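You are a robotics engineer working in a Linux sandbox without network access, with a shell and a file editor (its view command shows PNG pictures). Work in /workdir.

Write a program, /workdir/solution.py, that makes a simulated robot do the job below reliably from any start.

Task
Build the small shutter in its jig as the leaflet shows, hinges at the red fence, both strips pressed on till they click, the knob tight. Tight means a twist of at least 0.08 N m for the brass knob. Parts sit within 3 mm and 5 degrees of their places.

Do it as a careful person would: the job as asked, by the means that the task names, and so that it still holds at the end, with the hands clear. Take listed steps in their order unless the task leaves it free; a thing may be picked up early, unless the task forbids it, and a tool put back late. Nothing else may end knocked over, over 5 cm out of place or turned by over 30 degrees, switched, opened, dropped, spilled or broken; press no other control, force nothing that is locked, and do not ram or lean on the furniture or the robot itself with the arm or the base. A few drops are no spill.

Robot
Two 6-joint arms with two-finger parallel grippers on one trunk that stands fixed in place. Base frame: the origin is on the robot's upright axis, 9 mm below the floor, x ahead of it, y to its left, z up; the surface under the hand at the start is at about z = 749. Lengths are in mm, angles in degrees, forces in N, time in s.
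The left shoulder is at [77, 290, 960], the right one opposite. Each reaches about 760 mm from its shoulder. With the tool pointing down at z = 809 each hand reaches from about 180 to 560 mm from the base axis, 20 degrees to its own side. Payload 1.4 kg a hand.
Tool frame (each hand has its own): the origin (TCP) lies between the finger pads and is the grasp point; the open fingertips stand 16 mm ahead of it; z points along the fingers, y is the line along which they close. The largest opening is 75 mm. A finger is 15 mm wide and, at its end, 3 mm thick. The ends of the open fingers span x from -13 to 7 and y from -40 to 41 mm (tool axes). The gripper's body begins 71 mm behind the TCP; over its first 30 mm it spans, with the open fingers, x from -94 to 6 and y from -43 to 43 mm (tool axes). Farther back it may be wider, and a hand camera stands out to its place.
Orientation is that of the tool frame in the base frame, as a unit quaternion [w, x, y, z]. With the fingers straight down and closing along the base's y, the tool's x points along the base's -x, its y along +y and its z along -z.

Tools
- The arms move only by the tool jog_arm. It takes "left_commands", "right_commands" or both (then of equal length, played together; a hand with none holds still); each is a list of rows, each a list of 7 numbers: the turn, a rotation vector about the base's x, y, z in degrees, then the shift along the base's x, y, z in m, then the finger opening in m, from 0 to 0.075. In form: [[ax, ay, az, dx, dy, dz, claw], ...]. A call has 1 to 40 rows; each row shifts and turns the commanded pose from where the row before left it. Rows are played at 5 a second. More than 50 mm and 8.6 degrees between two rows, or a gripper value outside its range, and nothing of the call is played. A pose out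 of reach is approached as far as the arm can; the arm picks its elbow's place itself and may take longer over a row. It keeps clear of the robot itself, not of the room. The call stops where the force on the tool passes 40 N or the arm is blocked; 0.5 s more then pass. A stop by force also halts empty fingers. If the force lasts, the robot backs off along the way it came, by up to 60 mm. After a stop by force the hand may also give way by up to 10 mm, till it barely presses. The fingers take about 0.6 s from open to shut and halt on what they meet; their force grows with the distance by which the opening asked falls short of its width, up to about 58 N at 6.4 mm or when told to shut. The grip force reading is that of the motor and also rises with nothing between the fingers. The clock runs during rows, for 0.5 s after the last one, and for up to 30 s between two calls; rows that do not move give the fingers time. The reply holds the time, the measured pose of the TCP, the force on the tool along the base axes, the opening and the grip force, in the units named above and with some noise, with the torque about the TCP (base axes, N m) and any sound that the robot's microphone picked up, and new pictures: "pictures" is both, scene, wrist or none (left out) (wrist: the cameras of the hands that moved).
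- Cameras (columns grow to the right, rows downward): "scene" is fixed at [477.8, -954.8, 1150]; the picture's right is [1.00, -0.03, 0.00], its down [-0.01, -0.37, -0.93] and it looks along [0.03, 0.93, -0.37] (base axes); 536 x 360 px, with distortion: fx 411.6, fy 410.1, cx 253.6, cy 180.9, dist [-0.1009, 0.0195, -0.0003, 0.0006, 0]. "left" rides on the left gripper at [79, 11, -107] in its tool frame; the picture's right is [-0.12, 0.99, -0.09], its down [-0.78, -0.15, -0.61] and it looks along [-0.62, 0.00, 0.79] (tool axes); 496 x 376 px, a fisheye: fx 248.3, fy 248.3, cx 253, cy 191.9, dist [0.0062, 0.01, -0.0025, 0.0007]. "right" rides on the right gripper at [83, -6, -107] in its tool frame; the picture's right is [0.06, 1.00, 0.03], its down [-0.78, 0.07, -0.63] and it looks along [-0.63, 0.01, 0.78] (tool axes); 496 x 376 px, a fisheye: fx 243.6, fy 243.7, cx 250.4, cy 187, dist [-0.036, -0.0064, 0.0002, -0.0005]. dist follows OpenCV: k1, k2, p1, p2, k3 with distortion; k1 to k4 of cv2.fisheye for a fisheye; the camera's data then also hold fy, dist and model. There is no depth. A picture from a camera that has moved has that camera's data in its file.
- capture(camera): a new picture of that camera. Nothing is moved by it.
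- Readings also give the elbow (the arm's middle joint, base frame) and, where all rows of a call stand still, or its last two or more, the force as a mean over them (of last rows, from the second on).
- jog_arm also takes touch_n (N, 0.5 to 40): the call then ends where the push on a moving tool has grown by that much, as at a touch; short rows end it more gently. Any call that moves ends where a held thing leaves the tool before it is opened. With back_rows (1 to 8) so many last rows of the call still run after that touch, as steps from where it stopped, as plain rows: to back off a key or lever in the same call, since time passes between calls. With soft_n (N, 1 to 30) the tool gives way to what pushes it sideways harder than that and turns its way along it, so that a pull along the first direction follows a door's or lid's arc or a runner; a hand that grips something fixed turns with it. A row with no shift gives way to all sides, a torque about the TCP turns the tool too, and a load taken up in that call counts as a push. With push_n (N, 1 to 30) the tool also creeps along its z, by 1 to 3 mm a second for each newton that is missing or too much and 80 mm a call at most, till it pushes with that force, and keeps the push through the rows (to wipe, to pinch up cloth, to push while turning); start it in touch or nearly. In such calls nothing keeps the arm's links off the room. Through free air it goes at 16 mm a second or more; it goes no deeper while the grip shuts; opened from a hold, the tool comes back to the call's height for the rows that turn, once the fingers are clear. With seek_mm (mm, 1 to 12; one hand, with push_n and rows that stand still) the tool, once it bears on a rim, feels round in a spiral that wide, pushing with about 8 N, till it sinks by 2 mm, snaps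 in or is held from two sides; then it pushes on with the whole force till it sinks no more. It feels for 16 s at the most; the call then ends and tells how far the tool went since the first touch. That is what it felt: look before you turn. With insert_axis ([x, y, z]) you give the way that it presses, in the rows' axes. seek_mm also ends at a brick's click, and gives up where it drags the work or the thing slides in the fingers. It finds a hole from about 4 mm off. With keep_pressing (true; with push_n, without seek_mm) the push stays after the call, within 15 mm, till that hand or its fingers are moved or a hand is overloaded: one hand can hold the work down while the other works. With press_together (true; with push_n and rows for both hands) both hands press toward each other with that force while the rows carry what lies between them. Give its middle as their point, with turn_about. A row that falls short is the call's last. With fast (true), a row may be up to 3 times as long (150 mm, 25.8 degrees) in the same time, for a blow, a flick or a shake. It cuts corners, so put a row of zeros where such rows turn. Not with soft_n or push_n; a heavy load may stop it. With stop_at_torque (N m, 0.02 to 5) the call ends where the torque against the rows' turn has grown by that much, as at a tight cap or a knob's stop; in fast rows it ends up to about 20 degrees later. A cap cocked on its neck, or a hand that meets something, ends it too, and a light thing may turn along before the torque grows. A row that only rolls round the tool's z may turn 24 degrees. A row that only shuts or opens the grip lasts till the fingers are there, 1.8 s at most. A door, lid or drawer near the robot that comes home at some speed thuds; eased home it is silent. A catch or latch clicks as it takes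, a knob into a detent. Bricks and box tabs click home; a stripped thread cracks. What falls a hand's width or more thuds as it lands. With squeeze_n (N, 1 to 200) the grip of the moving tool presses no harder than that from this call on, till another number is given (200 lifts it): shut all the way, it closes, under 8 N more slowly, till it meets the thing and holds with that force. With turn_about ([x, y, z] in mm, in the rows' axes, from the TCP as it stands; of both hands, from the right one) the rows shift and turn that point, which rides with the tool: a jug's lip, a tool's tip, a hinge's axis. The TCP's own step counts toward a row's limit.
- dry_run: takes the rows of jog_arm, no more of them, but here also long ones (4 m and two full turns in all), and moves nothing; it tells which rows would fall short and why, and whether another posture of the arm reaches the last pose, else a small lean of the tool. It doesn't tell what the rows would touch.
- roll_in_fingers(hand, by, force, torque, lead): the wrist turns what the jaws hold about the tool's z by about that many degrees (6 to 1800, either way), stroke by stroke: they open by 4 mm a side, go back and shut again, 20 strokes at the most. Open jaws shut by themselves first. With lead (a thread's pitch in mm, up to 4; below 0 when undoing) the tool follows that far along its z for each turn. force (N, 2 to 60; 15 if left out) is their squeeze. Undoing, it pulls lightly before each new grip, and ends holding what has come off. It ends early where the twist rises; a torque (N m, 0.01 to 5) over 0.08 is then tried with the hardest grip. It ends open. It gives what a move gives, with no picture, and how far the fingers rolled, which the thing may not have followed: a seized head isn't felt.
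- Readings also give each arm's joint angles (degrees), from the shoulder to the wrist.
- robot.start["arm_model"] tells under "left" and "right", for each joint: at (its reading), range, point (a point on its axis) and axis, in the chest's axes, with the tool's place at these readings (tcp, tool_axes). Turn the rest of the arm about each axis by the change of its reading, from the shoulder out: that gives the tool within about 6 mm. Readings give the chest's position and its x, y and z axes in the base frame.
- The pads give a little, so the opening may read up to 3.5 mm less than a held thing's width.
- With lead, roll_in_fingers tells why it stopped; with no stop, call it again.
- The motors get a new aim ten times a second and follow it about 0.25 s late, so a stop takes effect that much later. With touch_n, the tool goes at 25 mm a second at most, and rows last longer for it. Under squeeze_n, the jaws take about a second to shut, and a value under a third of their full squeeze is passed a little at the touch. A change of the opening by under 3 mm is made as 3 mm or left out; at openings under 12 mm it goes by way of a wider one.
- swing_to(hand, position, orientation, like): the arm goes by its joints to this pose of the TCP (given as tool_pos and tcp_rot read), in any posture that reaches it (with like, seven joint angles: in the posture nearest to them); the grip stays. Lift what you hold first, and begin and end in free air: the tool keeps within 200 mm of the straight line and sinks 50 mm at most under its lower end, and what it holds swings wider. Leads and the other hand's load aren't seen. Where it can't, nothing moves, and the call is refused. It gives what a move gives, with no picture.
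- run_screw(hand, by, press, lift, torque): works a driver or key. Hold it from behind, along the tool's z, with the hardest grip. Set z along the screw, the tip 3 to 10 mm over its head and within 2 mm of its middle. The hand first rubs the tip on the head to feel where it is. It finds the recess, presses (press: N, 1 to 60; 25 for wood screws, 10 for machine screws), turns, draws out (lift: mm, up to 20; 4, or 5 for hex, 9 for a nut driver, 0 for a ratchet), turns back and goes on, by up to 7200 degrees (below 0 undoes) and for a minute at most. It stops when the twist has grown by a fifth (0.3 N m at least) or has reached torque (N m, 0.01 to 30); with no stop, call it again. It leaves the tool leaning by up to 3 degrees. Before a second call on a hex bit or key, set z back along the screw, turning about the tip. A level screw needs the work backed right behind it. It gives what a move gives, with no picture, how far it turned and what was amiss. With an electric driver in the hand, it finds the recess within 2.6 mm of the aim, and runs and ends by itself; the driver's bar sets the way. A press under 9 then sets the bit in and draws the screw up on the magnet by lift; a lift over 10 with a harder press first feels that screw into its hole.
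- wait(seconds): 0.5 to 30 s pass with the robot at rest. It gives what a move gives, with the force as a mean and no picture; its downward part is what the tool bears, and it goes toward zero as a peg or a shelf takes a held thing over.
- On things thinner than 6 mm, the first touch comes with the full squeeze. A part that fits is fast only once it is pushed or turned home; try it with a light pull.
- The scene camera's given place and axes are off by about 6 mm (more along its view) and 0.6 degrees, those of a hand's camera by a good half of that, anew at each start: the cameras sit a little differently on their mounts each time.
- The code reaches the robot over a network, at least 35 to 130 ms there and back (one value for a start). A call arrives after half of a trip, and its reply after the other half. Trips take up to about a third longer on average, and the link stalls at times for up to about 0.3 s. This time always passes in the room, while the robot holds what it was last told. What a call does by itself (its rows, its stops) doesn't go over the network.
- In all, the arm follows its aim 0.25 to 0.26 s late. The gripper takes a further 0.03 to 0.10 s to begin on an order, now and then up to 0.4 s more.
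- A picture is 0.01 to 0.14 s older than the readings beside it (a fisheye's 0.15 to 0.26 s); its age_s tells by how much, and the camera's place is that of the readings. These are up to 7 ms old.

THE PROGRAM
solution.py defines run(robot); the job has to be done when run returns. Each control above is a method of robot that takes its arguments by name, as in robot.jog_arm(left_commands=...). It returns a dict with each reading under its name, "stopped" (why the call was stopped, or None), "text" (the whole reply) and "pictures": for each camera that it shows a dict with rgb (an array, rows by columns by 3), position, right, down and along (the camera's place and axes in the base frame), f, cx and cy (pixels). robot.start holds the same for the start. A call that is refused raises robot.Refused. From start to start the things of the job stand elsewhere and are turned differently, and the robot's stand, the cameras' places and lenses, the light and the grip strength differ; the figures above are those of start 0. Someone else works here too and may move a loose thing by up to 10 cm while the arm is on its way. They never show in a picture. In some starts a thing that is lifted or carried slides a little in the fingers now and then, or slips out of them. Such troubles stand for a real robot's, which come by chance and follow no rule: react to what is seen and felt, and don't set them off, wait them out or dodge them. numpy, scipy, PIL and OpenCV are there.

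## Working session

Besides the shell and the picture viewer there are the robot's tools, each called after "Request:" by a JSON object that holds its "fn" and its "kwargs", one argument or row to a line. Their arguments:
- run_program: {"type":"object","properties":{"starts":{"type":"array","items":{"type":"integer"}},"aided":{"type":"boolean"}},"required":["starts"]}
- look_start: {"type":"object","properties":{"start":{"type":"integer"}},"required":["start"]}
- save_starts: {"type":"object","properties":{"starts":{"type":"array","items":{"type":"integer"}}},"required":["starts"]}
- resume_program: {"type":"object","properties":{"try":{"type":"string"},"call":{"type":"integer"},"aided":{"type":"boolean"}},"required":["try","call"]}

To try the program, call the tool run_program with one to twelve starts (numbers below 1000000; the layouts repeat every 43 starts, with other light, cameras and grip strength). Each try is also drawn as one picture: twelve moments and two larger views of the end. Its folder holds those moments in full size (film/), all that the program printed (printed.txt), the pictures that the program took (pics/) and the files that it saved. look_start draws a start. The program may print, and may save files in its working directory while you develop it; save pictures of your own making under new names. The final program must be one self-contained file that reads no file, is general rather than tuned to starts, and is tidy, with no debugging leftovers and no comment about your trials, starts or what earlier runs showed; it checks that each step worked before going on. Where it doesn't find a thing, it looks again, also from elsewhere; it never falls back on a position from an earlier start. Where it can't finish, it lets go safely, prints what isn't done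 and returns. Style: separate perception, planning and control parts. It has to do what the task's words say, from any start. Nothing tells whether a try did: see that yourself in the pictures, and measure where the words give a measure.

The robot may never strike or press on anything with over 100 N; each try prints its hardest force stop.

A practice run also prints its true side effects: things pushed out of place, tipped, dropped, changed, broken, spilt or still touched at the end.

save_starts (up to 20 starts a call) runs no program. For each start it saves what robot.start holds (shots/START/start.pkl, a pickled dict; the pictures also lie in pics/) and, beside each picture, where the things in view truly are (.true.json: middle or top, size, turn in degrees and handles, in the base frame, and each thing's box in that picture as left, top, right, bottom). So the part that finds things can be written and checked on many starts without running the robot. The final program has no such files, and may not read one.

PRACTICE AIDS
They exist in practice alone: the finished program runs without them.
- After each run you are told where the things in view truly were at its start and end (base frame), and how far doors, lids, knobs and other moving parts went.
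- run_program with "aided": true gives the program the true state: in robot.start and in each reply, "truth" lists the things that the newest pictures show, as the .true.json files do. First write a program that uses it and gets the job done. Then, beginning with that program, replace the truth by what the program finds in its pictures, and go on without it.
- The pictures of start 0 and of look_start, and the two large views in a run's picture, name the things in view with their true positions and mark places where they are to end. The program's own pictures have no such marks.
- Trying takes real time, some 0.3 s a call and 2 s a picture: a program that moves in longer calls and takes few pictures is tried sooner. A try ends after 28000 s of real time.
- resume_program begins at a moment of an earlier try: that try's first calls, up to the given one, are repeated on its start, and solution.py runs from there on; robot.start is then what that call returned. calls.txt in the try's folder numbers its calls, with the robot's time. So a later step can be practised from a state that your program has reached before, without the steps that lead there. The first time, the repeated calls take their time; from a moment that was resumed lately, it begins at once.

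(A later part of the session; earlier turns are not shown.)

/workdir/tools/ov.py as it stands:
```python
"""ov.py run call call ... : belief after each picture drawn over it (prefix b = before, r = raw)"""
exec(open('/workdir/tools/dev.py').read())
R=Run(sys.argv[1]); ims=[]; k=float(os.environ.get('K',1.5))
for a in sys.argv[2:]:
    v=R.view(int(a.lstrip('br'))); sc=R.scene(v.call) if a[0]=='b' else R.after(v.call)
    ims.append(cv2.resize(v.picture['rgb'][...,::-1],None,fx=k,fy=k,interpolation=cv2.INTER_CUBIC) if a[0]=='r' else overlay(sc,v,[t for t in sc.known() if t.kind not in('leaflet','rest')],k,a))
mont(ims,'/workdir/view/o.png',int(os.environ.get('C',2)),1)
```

View /workdir/view/o.png

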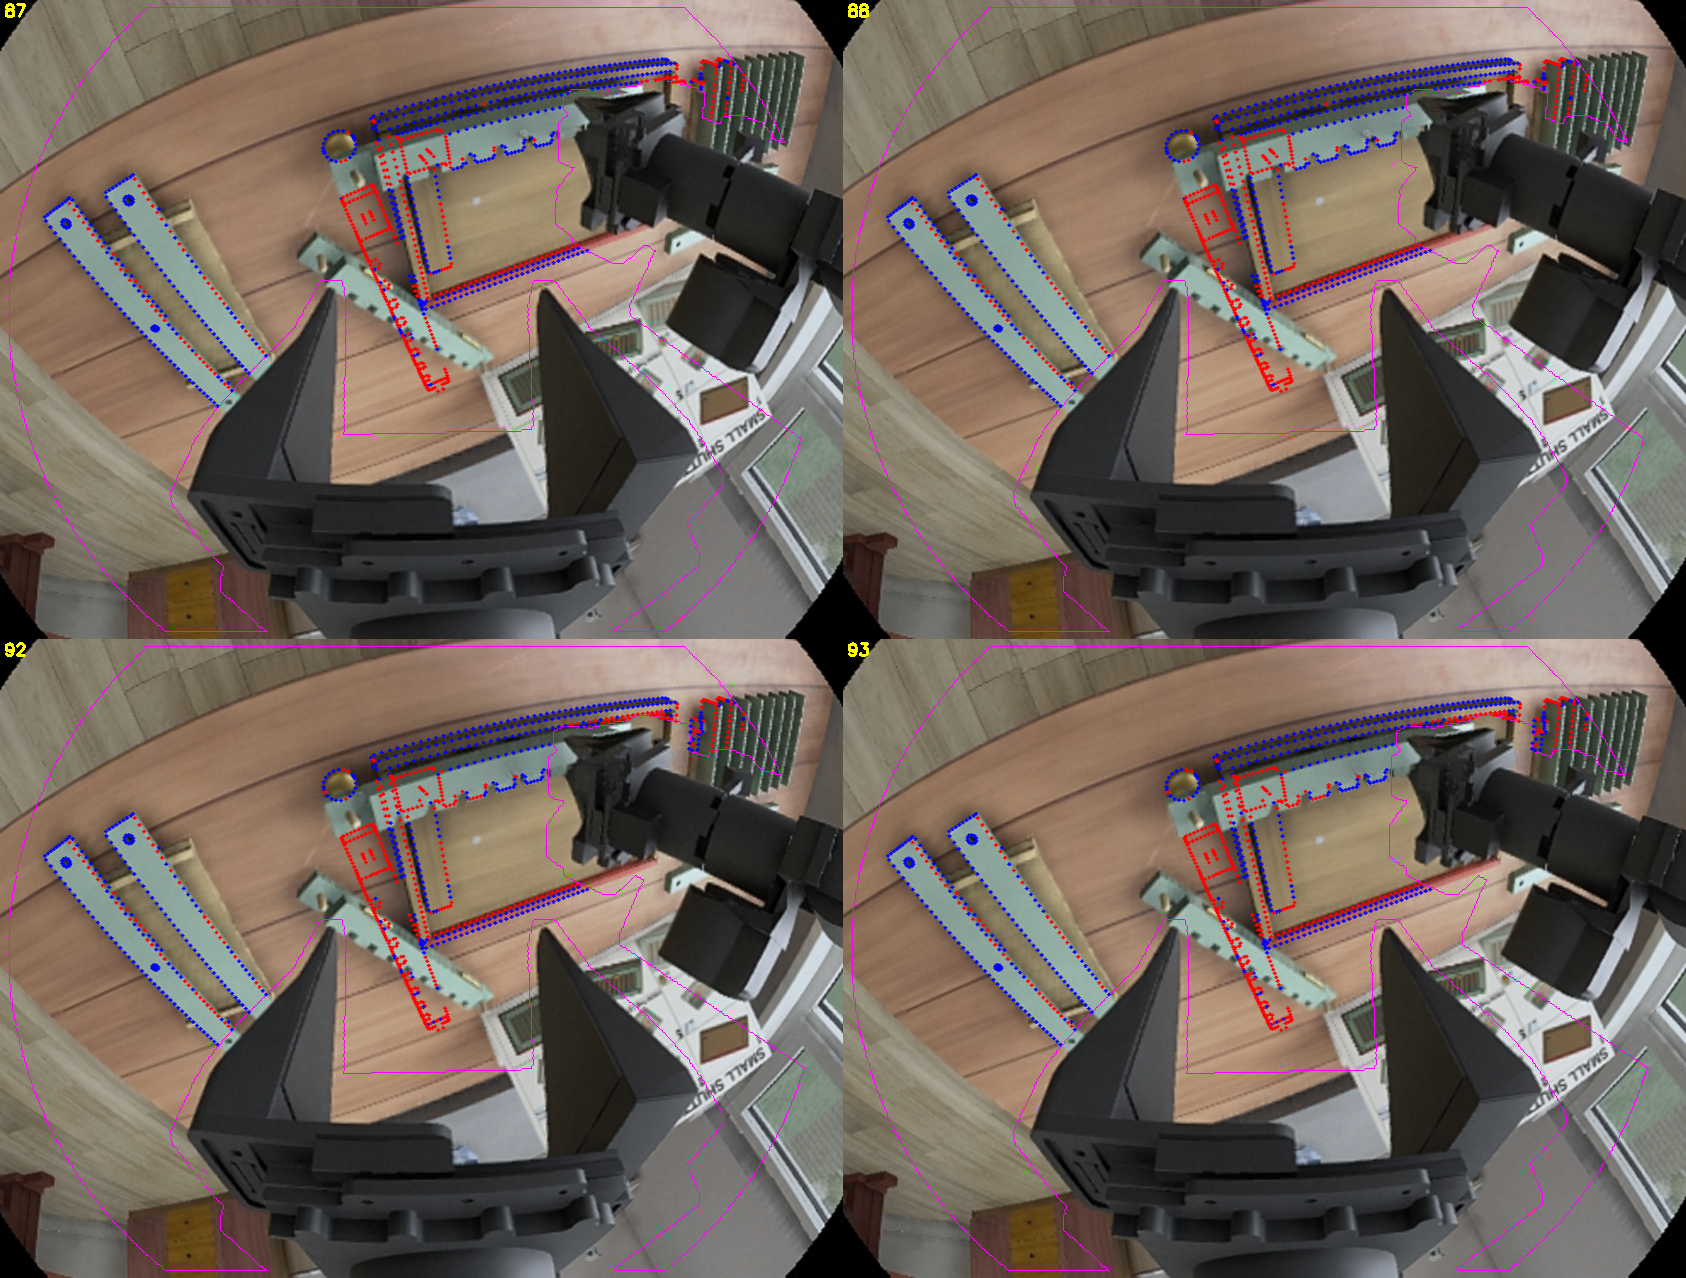

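```bash
cd /workdir && cat src/b_perception.py
```

```text
# ======================================================================================================================
# Perception: pictures, one filter for the places of things and the errors of the arms, and finding things
# ======================================================================================================================


def read_joints(hand, reply):
    """The joint angles of a reply in this file's convention, sharpened by the tool position read with them."""
    joints = np.array(reply[hand + '_joint angles'], float)[[0, 1, 3, 4, 5, 6]] - [0, 0, 0, 0, 90, 0]
    if hand == 'left':
        joints[[0, 4, 5]] *= -1
    frames = joint_frames(hand, joints)
    at = frames[6][:3, 3]
    rates = (adjoint(shift(*-at)) @ joint_twists(frames))[:3]
    return joints + rates.T @ np.linalg.solve(rates @ rates.T + 8 * np.eye(3), reply[hand + '_tool_pos'] - at)


def resample(image, pixels, order=cv2.INTER_LINEAR):
    """The image at a two-dimensional array of pixel positions."""
    return cv2.remap(image, pixels.astype(np.float32), None, order)


class Lens:
    def __init__(self, picture):
        self.focal = np.array([picture['f'], picture.get('fy', picture['f'])])
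        self.centre = np.array([picture['cx'], picture['cy']])
        self.bend = np.r_[picture['dist'][::-1], 1]
        self.size = picture['rgb'].shape[:2]

    def project(self, points):
        radius = np.hypot(points[..., 0], points[..., 1]) + 1e-9
        angle = np.minimum(np.arctan2(radius, points[..., 2]), 1.6)
        return points[..., :2] * (angle * np.polyval(self.bend, angle ** 2) / radius)[..., None] * self.focal + self.centre

    def clear_field(self, bodies):
        """The pixels inside the lens's circle that none of the bodies (posed in the camera frame) covers."""
        covered = np.ones(self.size, np.uint8)
        cv2.circle(covered, np.int32(self.centre), self.size[1] // 2 - 5, 0, -1)
        for shape, pose in bodies:
            for corners in shape.corners:
                ends = apply(pose, corners)
                points = np.linspace(ends[:, None], ends[None], 7).reshape(-1, 3)
                points = points[unit(points)[:, 2] > 0.25]
                if len(points) > 2 and norm(ends).min() > 35:
                    cv2.fillConvexPoly(covered, cv2.convexHull(np.int32(self.project(points).round())), 1)
        covered[[0, -1]] = 1
        return 1 - cv2.dilate(covered, np.ones((7, 7), np.uint8))


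class View:
    """A picture of a hand camera, with the posture of both arms when it was taken."""

    def __init__(self, hand, picture, joints, gaps):
        self.hand, self.joints, self.gaps, self.picture = hand, joints, gaps, picture
        red, green, blue = cv2.split(cv2.GaussianBlur(picture['rgb'].astype(np.float32), (0, 0), 0.7) + 12)
        light = 0.3 * red + 0.59 * green + 0.11 * blue
        self.tones = cv2.merge([np.log(light), np.log(green * blue) / 2 - np.log(red), light, (green + blue) / 2 - red])
        self.blueness, self.burnt = np.log(blue / green), np.uint8(light > 258)
        self.clear = None

    def slopes(self, blur):
        """Steps of lightness and coolness, indexed by tone, row, column and direction."""
        soft = cv2.GaussianBlur(self.tones[..., :2], (0, 0), blur)
        steps = np.stack([cv2.Sobel(soft, -1, 1, 0), cv2.Sobel(soft, -1, 0, 1)], -1) * (2.5 * blur / 8)
        return np.ascontiguousarray(steps.transpose(2, 0, 1, 3))

    def steps_across(self, edges, pixels, reach=6.0):
        """For each edge sample, where the picture steps along its normal in the expected sense, and how strongly.

        Wood in deep shadow has no colour, so a large step in lightness also counts as one in coolness.
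        """
        offsets = np.arange(-reach - 1, reach + 1.01, 0.5)
        line = pixels[:, None] + offsets[:, None] * edges.normal[:, None]
        along = edges.normal[:, None, ::-1] * [1.1, -1.1]
        profile = sum(resample(self.tones, line + k * along, cv2.INTER_CUBIC) for k in (-1, 0, 1)) / 3
        change = profile[:, 2:] - profile[:, :-2]
        size = np.hypot(change[..., 2], change[..., 3])
        before, here, after = size[:, :-2], size[:, 1:-1], size[:, 2:]
        expected = change[np.arange(len(pixels)), 1:-1, edges.tone] * edges.sense[:, None]
        expected = np.maximum(expected, change[:, 1:-1, 0] * edges.sense[:, None] - 0.18)
        strength = np.minimum(here / (profile[:, 2:-2, 2].clip(0) + 30), 0.15)
        strength *= (here > before) & (here >= after) & ((expected > 0.025) | (edges.sense[:, None] == 0)) & (strength > 0.02)
        fraction = (after - before) / np.maximum(2 * here - before - after, 1e-6)
        return offsets[2:-2] + 0.25 * fraction.clip(-1, 1), strength


class Node:
    """A frame whose pose in its parent is estimated by the scene's filter."""

    def __init__(self, scene, parent, local, spread):
        self.scene, self.parent, self.local = scene, parent, local
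        self.block = scene.enrol(self, spread)

    @property
    def pose(self):
        return self.parent.pose @ self.local if self.parent else self.local

    def own_twists(self):
        return adjoint(self.pose)

    def twists(self):
        """How this frame moves in the base frame with each number of the filter's state."""
        matrix = self.parent.twists() if self.parent else np.zeros((6, len(self.scene.doubt)))
        matrix[:, self.block] = self.own_twists()
        return matrix

    def nudge(self, change):
        self.local = self.local @ from_twist(change)

    def offset(self, local):
        return to_twist(inv(self.local) @ local)


class Thing(Node):
    def __init__(self, scene, kind):
        super().__init__(scene, scene.table, np.eye(4), np.zeros(6))
        self.kind, self.shape, self.found = kind, SHAPES[kind], False

    @property
    def half(self):
        return self.shape.half * self.scene.scale

    @property
    def held(self):
        return isinstance(self.parent, Tool)

    def body(self, pose=None):
        return self.shape, (self.pose if pose is None else pose) @ np.diag([self.scene.scale] * 3 + [1])


class Tool(Node):
    """Where a hand truly is: each joint has a fixed offset, sags under weight and has some play.

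    As the elbow comes straight, the whole arm also strays by some millimetres.
    """
    PLAY = np.array([0.12, 0.06, 0.06, 0.09, 0.08, 0.08, 4.5, 4.5, 3.0])

    def __init__(self, scene, hand, joints, palm):
        self.hand, self.joints, self.palm, self.gap, self.cache = hand, joints, palm, OPEN, (None, None, None)
        shoulder = Node(scene, None, shift(*SHOULDER[hand]) @ turn('y', -1), [1.2, 1.2, 1.5, 0.2, 0.35, 0.1])
        super().__init__(scene, shoulder, np.r_[np.zeros(6), 0, 0.06, 0.045, 0.3, 0.55, 1.1, 0 * self.PLAY],
                         [0.45, 0.3, 0.3, 2.4, 1.9, 2.2, 0, 0.02, 0.02, 0.12, 0.15, 0.4, *self.PLAY])

    def errors(self, joints):
        return self.local[:6] + self.local[6:12] * weight_torques(joint_frames(self.hand, joints)) + self.local[12:18]

    @staticmethod
    def straying(joints):
        return turn('z', joints[0])[:3, :3] * np.interp(joints[2], (22, 28, 40, 56), (1.4, 1, 0.45, 0))

    def frames_at(self, joints):
        mount = shift(*self.straying(joints) @ self.local[18:]) @ self.parent.pose @ shift(*-SHOULDER[self.hand])
        return [mount @ frame for frame in joint_frames(self.hand, joints + self.errors(joints))]

    def roughly_for(self, poses):
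        return backward(self.hand, shift(*SHOULDER[self.hand]) @ inv(self.parent.pose) @ poses) - self.local[:6]

    def joints_for(self, pose):
        """The readings at which the tool truly has this pose."""
        joints = self.roughly_for(pose)
        for _ in range(3):
            true = self.roughly_for(shift(*-self.straying(joints) @ self.local[18:]) @ pose) + self.local[:6]
            joints = true - self.errors(joints)
        return joints

    @property
    def frames(self):
        if self.cache[0] is not self.joints or self.cache[1] is not self.local:
            self.cache = self.joints, self.local, self.frames_at(self.joints)
        return self.cache[2]

    @property
    def pose(self):
        return self.frames[6]

    def hand_bodies(self, pose, gap):
        return [(FINGERS[side], pose @ shift(y=side * gap / 2)) for side in (-1, 1)] + [(self.palm, pose)]

    def arm_bodies(self, frames, gap):
        """The shapes and poses of the hand and of the links behind it."""
        return self.hand_bodies(frames[6], gap) + [(WRIST_MOTORS, frames[4]), (FOREARM_TUBE, frames[3])]

    def bodies(self):
        return self.arm_bodies(self.frames, self.gap)

    def own_twists(self):
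        twists = joint_twists(self.frames)
        return np.c_[twists, twists * weight_torques(self.frames), twists, np.eye(6, 3) @ self.straying(self.joints)]

    def nudge(self, change):
        self.local = self.local + change

    def offset(self, local):
        return np.r_[(local - self.local)[:12], 0 * self.PLAY]

    def follow(self, joints, gap):
        """Takes new readings; what was known about the play fades as the joints move."""
        moved = np.abs(joints - self.joints)
        keep = np.exp(-np.r_[moved / 15, [moved[2] / 40] * 3] - norm(moved) / 100)
        play = np.arange(self.block.start + 12, self.block.stop)
        self.joints, self.gap, self.local = joints, gap, self.local * np.r_[np.ones(12), keep]
        doubt = self.scene.doubt
        doubt[play] *= keep[:, None]
        doubt[:, play] *= keep
        doubt[play, play] += (1 - keep ** 2) * self.PLAY ** 2


class Match:
    """How many samples of a thing's long and of its short edges were in view, and how many of them were seen."""

    def __init__(self, counts=(0, 0, 0, 0)):
        self.counts = np.array(counts, float)
        self.long, self.long_seen, self.short, self.short_seen = counts
        self.total, self.seen = self.long + self.short, self.long_seen + self.short_seen
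        self.share = self.seen / max(self.total, 1)
        self.score = self.seen - 0.45 * self.total
        self.ends_amiss = self.short_seen < 0.25 * self.short - 1.5

    def __add__(self, other):
        return Match(self.counts + other.counts)


class Scene:
    """All that is believed about the bench and the arms, with one covariance; its first number is the kit's size."""

    def __init__(self, start):
        self.scale, self.doubt, self.nodes = 1.0, np.array([[0.025 ** 2]]), []
        self.random = np.random.default_rng(0)
        self.table = Node(self, None, shift(z=740.0), [0, 0, 9, 0, 0, 0])
        self.tools, self.cameras, self.lenses, self.grey = {}, {}, {}, dict.fromkeys(HANDS, 0.0)
        for hand in HANDS:
            picture = start['pictures'][hand]
            joints, given = read_joints(hand, start), shift(*picture['position'])
            given[:3, :3] = Rotation.from_matrix(np.c_[picture['right'], picture['down'], picture['along']]).as_matrix()
            mount = inv(forward(hand, joints)) @ given
            self.tools[hand] = Tool(self, hand, joints, palm_shape(mount))
            self.cameras[hand] = Node(self, self.tools[hand], mount, [2.5, 2.5, 3.5, 0.2, 0.2, 0.2])
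            self.lenses[hand] = Lens(picture)
        first_joints = [tool.block.start for tool in self.tools.values()]
        self.doubt[np.ix_(first_joints, first_joints)] += SHARED_SWING_ERROR ** 2
        self.things = [Thing(self, kind) for kind in list(SHAPES) + ['cross rail'] + ['slat'] * 7]
        self.jig, self.bench = self.all('jig')[0], None

    def all(self, *kinds):
        return [thing for thing in self.things if thing.kind.endswith(kinds)]

    def known(self):
        return [thing for thing in self.things if thing.found]

    def mark_bench(self):
        """Notes the outline of all that is known, in the jig's frame: within it there surely is bench."""
        points = np.vstack([apply(inv(self.jig.pose) @ thing.body()[1], thing.shape.points) for thing in self.known()])
        self.bench = points[ConvexHull(points[:, :2]).vertices]

    # ---- the filter

    def enrol(self, node, spread):
        block = slice(len(self.doubt), len(self.doubt) + len(spread))
        self.doubt = np.pad(self.doubt, (0, len(spread)))
        self.doubt[block, block] = np.diag(np.square(spread))
        self.nodes.append(node)
        return block

    def nudge(self, change):
        self.scale += change[0]
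        for node in self.nodes:
            if change[node.block].any():
                node.nudge(change[node.block])

    def save(self):
        return self.scale, self.doubt.copy(), [dict(vars(node)) for node in self.nodes]

    def restore(self, saved):
        self.scale, self.doubt = saved[0], saved[1].copy()
        for node, fields in zip(self.nodes, saved[2]):
            vars(node).update(fields)

    def pull_toward(self, saved):
        """How an earlier belief about the arms, the bench and the kit's size pulls at each number of the state."""
        offset = np.zeros(len(self.doubt))
        offset[0] = saved[0] - self.scale
        for node, fields in zip(self.nodes, saved[2]):
            if not isinstance(node, Thing):
                offset[node.block] = node.offset(fields['local'])
        return np.linalg.pinv(saved[1]) @ offset

    def put(self, thing, parent, local, spread):
        """Believes a thing to be at this pose in its parent; the spread is given along the thing's own axes."""
        thing.parent, thing.local, thing.found = parent, local, True
        grows = local[:3, 3] * ([0, 0, 1] if parent is self.table else isinstance(parent, Thing))
        relation = np.zeros((6, len(self.doubt)))
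        relation[:3, 0] = grows @ local[:3, :3] / self.scale
        self.relate(thing, relation)
        self.loosen(thing, spread)

    def relate(self, thing, relation):
        self.doubt[thing.block] = relation @ self.doubt
        self.doubt[:, thing.block] = self.doubt @ relation.T

    def loosen(self, thing, spread, frame=None):
        """Allows that a thing has moved by about this much, along its own axes or those of the given frame."""
        motion = np.diag(spread) if frame is None else adjoint(inv(thing.pose) @ frame) * spread
        self.doubt[thing.block, thing.block] += motion @ motion.T

    def attach(self, thing, parent):
        """Lets a thing ride with another parent from where it is."""
        self.relate(thing, adjoint(inv(thing.pose)) @ (thing.twists() - parent.twists()))
        thing.parent, thing.local = parent, inv(parent.pose) @ thing.pose

    def relabel(self, thing, symmetry):
        """Describes a thing by another of its frames that look alike."""
        self.relate(thing, adjoint(inv(symmetry)) @ np.eye(len(self.doubt))[thing.block])
        thing.local = thing.local @ symmetry

    def spread(self, thing, other):
        """The standard deviation of a thing's pose against another frame, along the thing's axes."""
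        relation = adjoint(inv(thing.pose)) @ (thing.twists() - other.twists())
        return np.sqrt(np.abs(np.diag(relation @ self.doubt @ relation.T)))

    def constrain(self, thing, parent, local, spread):
        """Takes in that a thing must be about at this pose in the given frame."""
        relation = adjoint(inv(thing.pose)) @ (thing.twists() - parent.twists())
        gain = self.doubt @ relation.T @ inv(relation @ self.doubt @ relation.T + np.diag(np.square(spread)))
        self.nudge(gain @ to_twist(inv(thing.pose) @ parent.pose @ local))
        self.doubt -= gain @ relation @ self.doubt

    # ---- what a picture should show

    def enter(self, view):
        """Sets the arms as they were for this view and gives the pose of its camera."""
        for hand in HANDS:
            self.tools[hand].follow(view.joints[hand], view.gaps[hand])
        camera = self.cameras[view.hand].pose
        if view.clear is None:
            bodies = self.tools[view.hand].bodies()[:3] + self.tools[OTHER[view.hand]].bodies() + [(CHEST, shift())]
            view.clear = self.lenses[view.hand].clear_field([(shape, inv(camera) @ pose) for shape, pose in bodies])
        return camera

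    def cast(self, origin, rays):
        """What each ray meets first: how far along, which material and the normal there."""
        depth = (self.table.pose[2, 3] - origin[2]) / np.minimum(rays[:, 2], -1e-6)
        material, normal = np.full(len(rays), WOOD), np.tile([0.0, 0, 1], (len(rays), 1))
        for thing in self.known():
            shape, pose = thing.body()
            back = inv(pose)
            index, along, piece, facing = shape.cast(apply(back, origin), rays @ back[:3, :3].T)
            nearer = along < depth[index]
            index = index[nearer]
            depth[index], material[index] = along[nearer], shape.material[piece[nearer]]
            normal[index] = unit(facing[nearer] @ pose[:3, :3].T)
        return depth, material, normal

    def edges_at(self, hand, points, tangents):
        """Pixels and pixel normals of edge points in the camera frame, and how the pixels move with a twist there."""
        lens = self.lenses[hand]
        pixels = lens.project(points)
        slide = np.stack([lens.project(points + step) - pixels for step in 0.01 * np.eye(3)], -1) * 100
        direction = np.einsum('nij,nj->ni', slide, tangents)
        spin = np.radians(np.cross(points[:, None], slide))
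        return pixels, unit(direction)[:, ::-1] * [-1, 1], np.concatenate([slide, spin], -1)

    def outline(self, view, things, short=True):
        """The samples of the things' edges that should show in a view, and the step in tone to expect at each."""
        camera = self.enter(view)
        eye, rows = camera[:3, 3], []
        for number, thing in enumerate(things):
            pose, samples = inv(camera) @ thing.pose, thing.shape.samples
            rows.append(np.c_[apply(pose, samples[:, :3] * self.scale), samples[:, 3:6] @ pose[:3, :3].T,
                              samples[:, 6:], samples[:, :3] @ pose[:3, :3].T, np.full(len(samples), number)])
        rows = np.vstack(rows)
        across = np.cross(rows[:, 3:6], unit(rows[:, :3]))
        rows[:, :3] += self.scale * rows[:, 6:7] * unit(across)
        in_view = resample(view.clear, self.lenses[view.hand].project(rows[:, None, :3]), cv2.INTER_NEAREST)[:, 0]
        rows = rows[(in_view > 0) & (norm(across) > 0.3) & (norm(rows[:, :3]) < 620) & (short | (rows[:, 8] > 40))]
        rays = rows[:, :3] @ camera[:3, :3].T
        rows = rows[(1 - self.cast(eye, rays)[0]) * norm(rays) < 0.8 + rows[:, 6]]

        points, count = rows[:, :3], len(rows)
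        pixels, normal, motion = self.edges_at(view.hand, points, rows[:, 3:6])
        aside = unit(np.cross(rows[:, 3:6], points))
        aside *= 2.2 / np.einsum('ni,nij,nj->n', normal, motion[..., :3], aside)[:, None]
        rays = np.vstack([points - aside, points + aside]) @ camera[:3, :3].T
        depth, material, facing = self.cast(eye, rays)
        away = (depth[:, None] * rays).reshape(2, count, 3) - points @ camera[:3, :3].T
        material, facing = material.reshape(2, count), facing.reshape(2, count, 3)
        adjoins = (np.abs((away * facing).sum(-1)) < 0.2 + rows[:, 6] + (rows[:, 8] < 2.5)) & (norm(away) < 25)
        is_hole = rows[:, 7] >= 0
        material[1, is_hole & (material[1] == GREEN)] = DARK
        light = LIGHTNESS[material] + 0.7 * facing[..., 2].clip(0) - 0.25 * ~adjoins
        lighter, cooler = light[1] - light[0], COOLNESS[material[1]] - COOLNESS[material[0]]
        tone = (np.abs(cooler) > 0.3).astype(int)
        step = np.where(tone, cooler, lighter)
        in_front = ~adjoins & (depth.reshape(2, count) < 1) & (facing[..., 2] < 0.99)
        shiny = (material == BRASS).sum(0) == 1
        use = adjoins.any(0) & ((np.abs(step) > 0.17) | shiny) & ~in_front.any(0) & (material != BRASS).any(0)
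        tone[shiny], step[shiny] = 0, 0
        use &= ~((rows[:, 6] > 0) & adjoins.all(0) & (material[0] == material[1]))
        beside = np.int32(pixels + [-2 * normal, 2 * normal] + 0.5).clip(0, np.array(view.burnt.T.shape) - 1)
        burnt = view.burnt[beside[..., 1], beside[..., 0]].sum(0)
        step[(burnt == 1) & (tone == 1)] = 0
        use &= burnt < 2

        owner = rows[:, 12].astype(int)
        moves = np.zeros((count, 2, 6 * len(things) + 2))
        for number in range(len(things)):
            moves[owner == number, :, 6 * number:6 * number + 6] = motion[owner == number]
        moves[..., -2] = np.einsum('nij,nj->ni', motion[..., :3], rows[:, 9:12])
        moves[..., -1] = normal * -np.sign(lighter)[:, None]
        return SimpleNamespace(pixels=pixels[use], normal=normal[use], moves=moves[use], tone=tone[use],
                               sense=np.sign(step[use]), owner=owner[use], short=rows[use, 8] < 40,
                               trust=np.where((adjoins & (facing[..., 2] > 0.9) & (material != WOOD)).any(0), 1, 0.4)[use])

    # ---- fitting it to the picture

    def align_roughly(self, view, edges, prior):
        """Searches the uncertain directions at random, on blurred pictures, for the best overlay of the edges."""
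        values, vectors = np.linalg.eigh(prior)
        root = vectors * np.sqrt(values.clip(0))
        some = self.random.permutation(len(edges.pixels))[:350]
        moves = edges.moves[some] @ root
        normal = edges.normal[some]
        if np.percentile(norm(np.einsum('ni,nik->nk', normal, moves)), 97) < 1.5:
            return np.zeros(len(prior))
        modes = np.linalg.svd(moves.reshape(-1, len(prior)), full_matrices=False)[2][:6]
        moves, sense = moves @ modes.T, edges.sense[some, None]
        mean, scatter, limit = np.zeros(len(modes)), 1.5 * np.eye(len(modes)), np.array(view.clear.shape[::-1]) - 1
        for blur, count in ((3.5, 900), (2.5, 400), (1.7, 300), (1.2, 200), (1.0, 200)):
            tries = np.vstack([mean, 0 * mean, self.random.multivariate_normal(mean, scatter, count)])
            u, v = np.clip(edges.pixels[some, :, None] + moves @ tries.T + 0.5, 0, limit[:, None]).astype(int).swapaxes(0, 1)
            steps = np.einsum('nti,ni->nt', view.slopes(blur)[edges.tone[some, None], v, u], normal)
            steps = np.where(sense, steps * sense, np.abs(steps))
            fit = np.where(view.clear[v, u], np.tanh(steps.clip(0) / 0.25), 0.3) * (1 + edges.tone[some, None])
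            best = tries[np.argsort(0.004 * norm(tries) ** 2 - fit.mean(0))[:count // 25]]
            mean, scatter = best[:3].mean(0), 1.2 * np.cov(best.T) + 0.1 * scatter
        return root @ modes.T @ best[0]

    @staticmethod
    def align_finely(view, edges, prior, drawn_at, guess):
        """Robust least squares on the edges. Gives their information, its vector and which samples were seen."""
        rates = np.einsum('ni,nik->nk', edges.normal, edges.moves)
        offsets, strength = view.steps_across(edges, edges.pixels + edges.moves @ (guess - drawn_at))
        offsets += (rates @ guess)[:, None]
        every = np.arange(len(rates))
        for width in (2.5, 2.0, 1.5, 1.2, 1.0, 0.8, 0.8):
            miss = offsets - (rates @ guess)[:, None]
            choice = (strength * np.exp(-0.5 * (miss / (width + 0.5)) ** 2)).argmax(1)
            miss = np.where(strength[every, choice] > 0, miss[every, choice], 99)
            weight = edges.trust * (strength[every, choice] / 0.1).clip(0, 1) / (1 + (miss / width) ** 2) ** 2
            seen = np.exp(-(miss / 1.2) ** 4)
            if width < 1:
                weight *= (np.bincount(edges.owner, seen) > 0.35 * np.bincount(edges.owner) + 2)[edges.owner]
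            weighted = rates.T * weight / (0.7 * width) ** 2
            information, vector = weighted @ rates, weighted @ offsets[every, choice]
            guess = prior @ np.linalg.solve(np.eye(len(prior)) + information @ prior, vector)
        return information, vector, seen

    def absorb(self, view, draw, relation, noise):
        """One filter update from the edges that draw() predicts; relation ties their motion to the state."""
        prior = relation @ self.doubt @ relation.T + noise
        change = np.zeros(len(self.doubt))
        for attempt in range(3):
            edges = draw()
            if len(edges.pixels) < 6:
                self.nudge(-change)
                return edges, np.zeros(len(edges.pixels))
            drawn_at = relation @ change
            guess = drawn_at if attempt else self.align_roughly(view, edges, prior)
            information, vector, seen = self.align_finely(view, edges, prior, drawn_at, guess)
            gain = self.doubt @ relation.T @ inv(np.eye(len(prior)) + information @ prior)
            self.nudge(gain @ vector - change)
            change = gain @ vector
            if np.abs(edges.moves @ (relation @ change - drawn_at)).max() < 2.5:
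                break
        self.doubt -= gain @ information @ relation @ self.doubt
        self.doubt = (self.doubt + self.doubt.T) / 2
        return edges, seen

    def track(self, view, things, short=True):
        """Corrects the belief by the outlines of these things in a view, and tells how well each matched."""
        camera = self.enter(view)
        size = 6 * len(things) + 2
        relation, noise = np.zeros((size, len(self.doubt))), np.zeros((size, size))
        relation[-2, 0], noise[-1, -1] = 1, 0.25 ** 2
        camera_twists = self.cameras[view.hand].twists()
        for number, thing in enumerate(things):
            block = slice(6 * number, 6 * number + 6)
            relation[block] = adjoint(inv(camera)) @ (thing.twists() - camera_twists)
            seen_as = inv(camera) @ thing.pose
            blur = (0.1 + norm(seen_as[:3, 3]) / 1500) * MODEL_ROUGHNESS.get(thing.kind, 1)
            motion = adjoint(seen_as) * blur * np.r_[1, 1, 1, 40 / thing.half[[1, 0, 0]].clip(12)]
            noise[block, block] = motion @ motion.T
        edges, seen = self.absorb(view, lambda: self.outline(view, things, short), relation, noise)
        matches = {}
        for number, thing in enumerate(things):
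            long, short = (edges.owner == number) & ~edges.short, (edges.owner == number) & edges.short
            matches[thing] = Match((long.sum(), seen[long].sum(), short.sum(), seen[short].sum()))
        return matches

    def calibrate_mount(self, view):
        """Finds where the camera sits on the hand from the outline of the open fingers."""
        self.enter(view)
        camera, half_gap = self.cameras[view.hand], view.gaps[view.hand] / 2
        rows = np.vstack([Shape().line(a, b) for a, b in zip(FINGER_OUTLINE, FINGER_OUTLINE[1:])])
        points, tangents = rows[:, :3] + [0, half_gap, 0], rows[:, 3:6]
        points, tangents = np.r_[points, points * [1, -1, 1]], np.r_[tangents, tangents * [-1, 1, -1]]
        ones = np.ones(len(points), int)

        def draw():
            back = inv(camera.local)
            pixels, normal, moves = self.edges_at(view.hand, apply(back, points), tangents @ back[:3, :3].T)
            return SimpleNamespace(pixels=pixels, normal=normal, moves=moves, tone=0 * ones, sense=ones,
                                   owner=0 * ones, trust=2 * ones)

        view.clear = np.ones_like(view.clear)
        self.absorb(view, draw, -np.eye(len(self.doubt))[camera.block], np.diag([0.02, 0.02, 0.1, 0, 0, 0]))
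        view.clear = None
        on_fingers = [(6, y, z) for y in range(-30, 31, 10) for z in (-74, -78, -82)]
        self.grey[view.hand] = self.lenses[view.hand].project(apply(inv(camera.local), on_fingers))


SHARED_SWING_ERROR = 1.4
MODEL_ROUGHNESS = {'jig': 2, 'knob': 2, 'rack': 6}
FITTINGS = ('jig', 'rack', 'rest', 'leaflet')
```

```bash
cd /workdir && awk -F'|' '$1>=28 && $1<=60' runs/041_start40/trace.txt | cut -c1-200 | head -60; cat tools/si.py
```

```text
32|54 refit [1811, 1825, 1853, 1832]
32|54 guess 6 three-hole strip [ 533. -466.   16.] 401/403 two-hole strip [ 533. -466.   16.] 371/373 studded stile [ 531. -463.   15.] 493/891 studded stile [ 530. -462.   15.] 384/755
32|54 marks three-hole strip 0.47 0.00 0.00
32|54 guess 5 two-hole strip [ 540. -400.   16.] 320/321 studded stile [ 543. -401.   15.] 430/691 hinged stile [ 541. -400.   15.] 359/609 studded stile [ 542. -400.   15.] 350/624
32|54 marks two-hole strip 0.00 0.00 0.00
32|54 guess 4 studded stile [ 598. -315.   15.] 702/731 studded stile [ 599. -315.   15.] 566/749 hinged stile [ 599. -315.   15.] 524/684 hinged stile [ 599. -315.   15.] 515/702
32|54 marks studded stile 0.11 0.01 0.19
32|54 guess 2 hinged stile [ 632. -213.   15.] 629/676 hinged stile [ 632. -213.   15.] 483/712
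32|54 marks hinged stile 0.01 0.27 0.01
32|54 guess 1 cross rail [599. 344.   8.] 369/379
32|54 guess 1 cross rail [670. 281.   8.] 369/381
32|54 refit [5607, 5603]
32|54 rack [478.42 304.52] 0 [0.9  0.88 0.79 0.85 0.79 0.84 0.78 0.77]
32|54 rack [481.12 274.63] -30.25 [0.01 0.91 0.88 0.78 0.69 0.79 0.83 0.8 ]
32|54 rack [480.12 335.17] 30.25 [0.88 0.75 0.85 0.77 0.71 0.72 0.66 0.01]
32|54 rack [481.75 244.84] 0 [0.31 0.01 0.91 0.88 0.8  0.67 0.78 0.85]
32|54 rack [482.22 214.64] -30.25 [0.02 0.31 0.02 0.91 0.88 0.8  0.84 0.78]
32|54 rack [481.08 274.63] 30.25 [0.01 0.9  0.88 0.79 0.69 0.79 0.83 0.79]
32|54 guess 10 knob [694. -65.  13.] 43/47 knob [694. -65.  13.] 44/48 knob [694. -65.  13.] 45/50 knob [694. -65.  13.] 44/50
32|54 guess 6 knob [694. -65.  13.] 82/88 knob [694. -65.  13.] 78/84 knob [694. -65.  13.] 80/89 knob [694. -65.  13.] 78/87
32|54 !survey 18 set()
32|54 move knob 10.16 False right right False False
35|81 fixed right 168/197
35|81 sight knob [ 0.  0. 31. 29.] [-0.13  0.2   0.    0.    0.   -0.  ]
35|81 sight knob [ 0.  0. 31. 29.] [-0.18  0.53 -0.    0.01  0.   -0.04]
36|85 settle right 60.00 [-0.21 -0.42 -1.42] 0.01
37|85 fixed right 101/148
37|85 sight knob [ 0.  0. 20. 18.] [ 0.12 -0.32  0.05  0.01 -0.   -0.  ]
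37|85 sight knob [ 0.  0. 20. 19.] [-0.08 -1.05  0.07  0.02 -0.   -0.08]
38|88 settle right 58.00 [-2.32  1.25 -2.36] 0.23
39|90 settle right 58.00 [ 1.72 -2.46  1.04] -0.15
40|93 settle right 58.00 [-0.07  0.54 -0.69] 0.08
41|96 down 0.65 [-4.02  0.21 -0.65  0.02 -0.3   0.17]
42|97 gripped 25.40 26.58 [-3.99  0.03 -0.63  0.03 -0.33  0.18]
43|99 move knob 5.24 True right right False False
45|106 fixed right 140/207
45|106 sight knob [ 0.  0. 18. 17.] [ 0.   -0.2  -0.07  0.07 -0.02 -0.  ]
45|106 sight knob [ 0.  0. 18. 17.] [-0.16 -0.5   0.09  1.31 -0.74 -0.01]
46|110 settle right 116.00 [-1.57 -0.76 -0.55] -0.09
47|112 set down [-1.11  1.7   0.04  0.37 -0.23  0.05]
49|116 moves [np.float64(16.2), np.float64(8.0)]
49|116 move studded stile 8.04 False right right False False
51|122 fixed right 122/131
51|122 sight studded stile [ 44.   1. 119.   1.] [ 0.  0.  0.  0. -0.  0.]
51|122 sight studded stile [ 45.  37. 119.  84.] [  4.06 -15.41  -0.05   0.01   0.     0.12]
52|126 settle right 66.00 [2.8  1.37 1.94] -0.08
53|129 settle right 66.00 [ 1.18  1.11 -1.06] 0.08
54|129 fixed right 65/72
54|129 sight studded stile [ 45.  42. 107.  67.] [ 0.39  0.89  0.   -0.01 -0.02 -0.1 ]
54|129 sight studded stile [ 45.  42. 107.  67.] [ 0.53  1.12 -0.   -0.01 -0.03 -0.08]
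55|132 settle right 66.00 [-0.17  1.28 -0.48] 0.07
56|135 down -0.16 [ 0.9   0.33 -0.16  0.09  0.34 -0.1 ]
57|136 gripped 30.40 30.99 [ 0.67  0.44 -0.25  0.09  0.26 -0.11]
58|138 moves [np.float64(6.0)]
58|138 move studded stile 6.02 True right right False False
60|142 fixed right 380/441
60|142 sight studded stile [20.  3. 76.  9.] [ 0.  0. -0. -0.  0.  0.]
60|142 sight studded stile [ 20.  12. 103.  54.] [-4.37 -1.22 -8.42 -1.24  5.07 -0.92]
"""si.py run:call[:nviews] ...: replays Watch.sight for the held thing"""
exec(open('/workdir/tools/dev.py').read())
for a in sys.argv[1:]:
    a=a.split(':'); R=Run(a[0]); call=int(a[1]); n=int(a[2]) if len(a)>2 else 2
    V=R.views(call-n+1,call); sc=R.scene(call-n+1); th=[t for t in sc.things if t.held][0]; it=iter(V)
    arms={h:SimpleNamespace(look=lambda:next(it)) for h in HANDS}; was=th.local; t=time.time()
    m=Watch(sc,arms,None).sight(th,[v.hand for v in V]); print(a,th.kind,m.counts.round(),to_twist(inv(was)@th.local),round(time.time()-t,1))
```

```bash
cd /workdir && rm -f view/o.png; C=3 K=1.15 python3 tools/ov.py 041_start40 37 45 51 60 69 83
```

```text
(no output)
```

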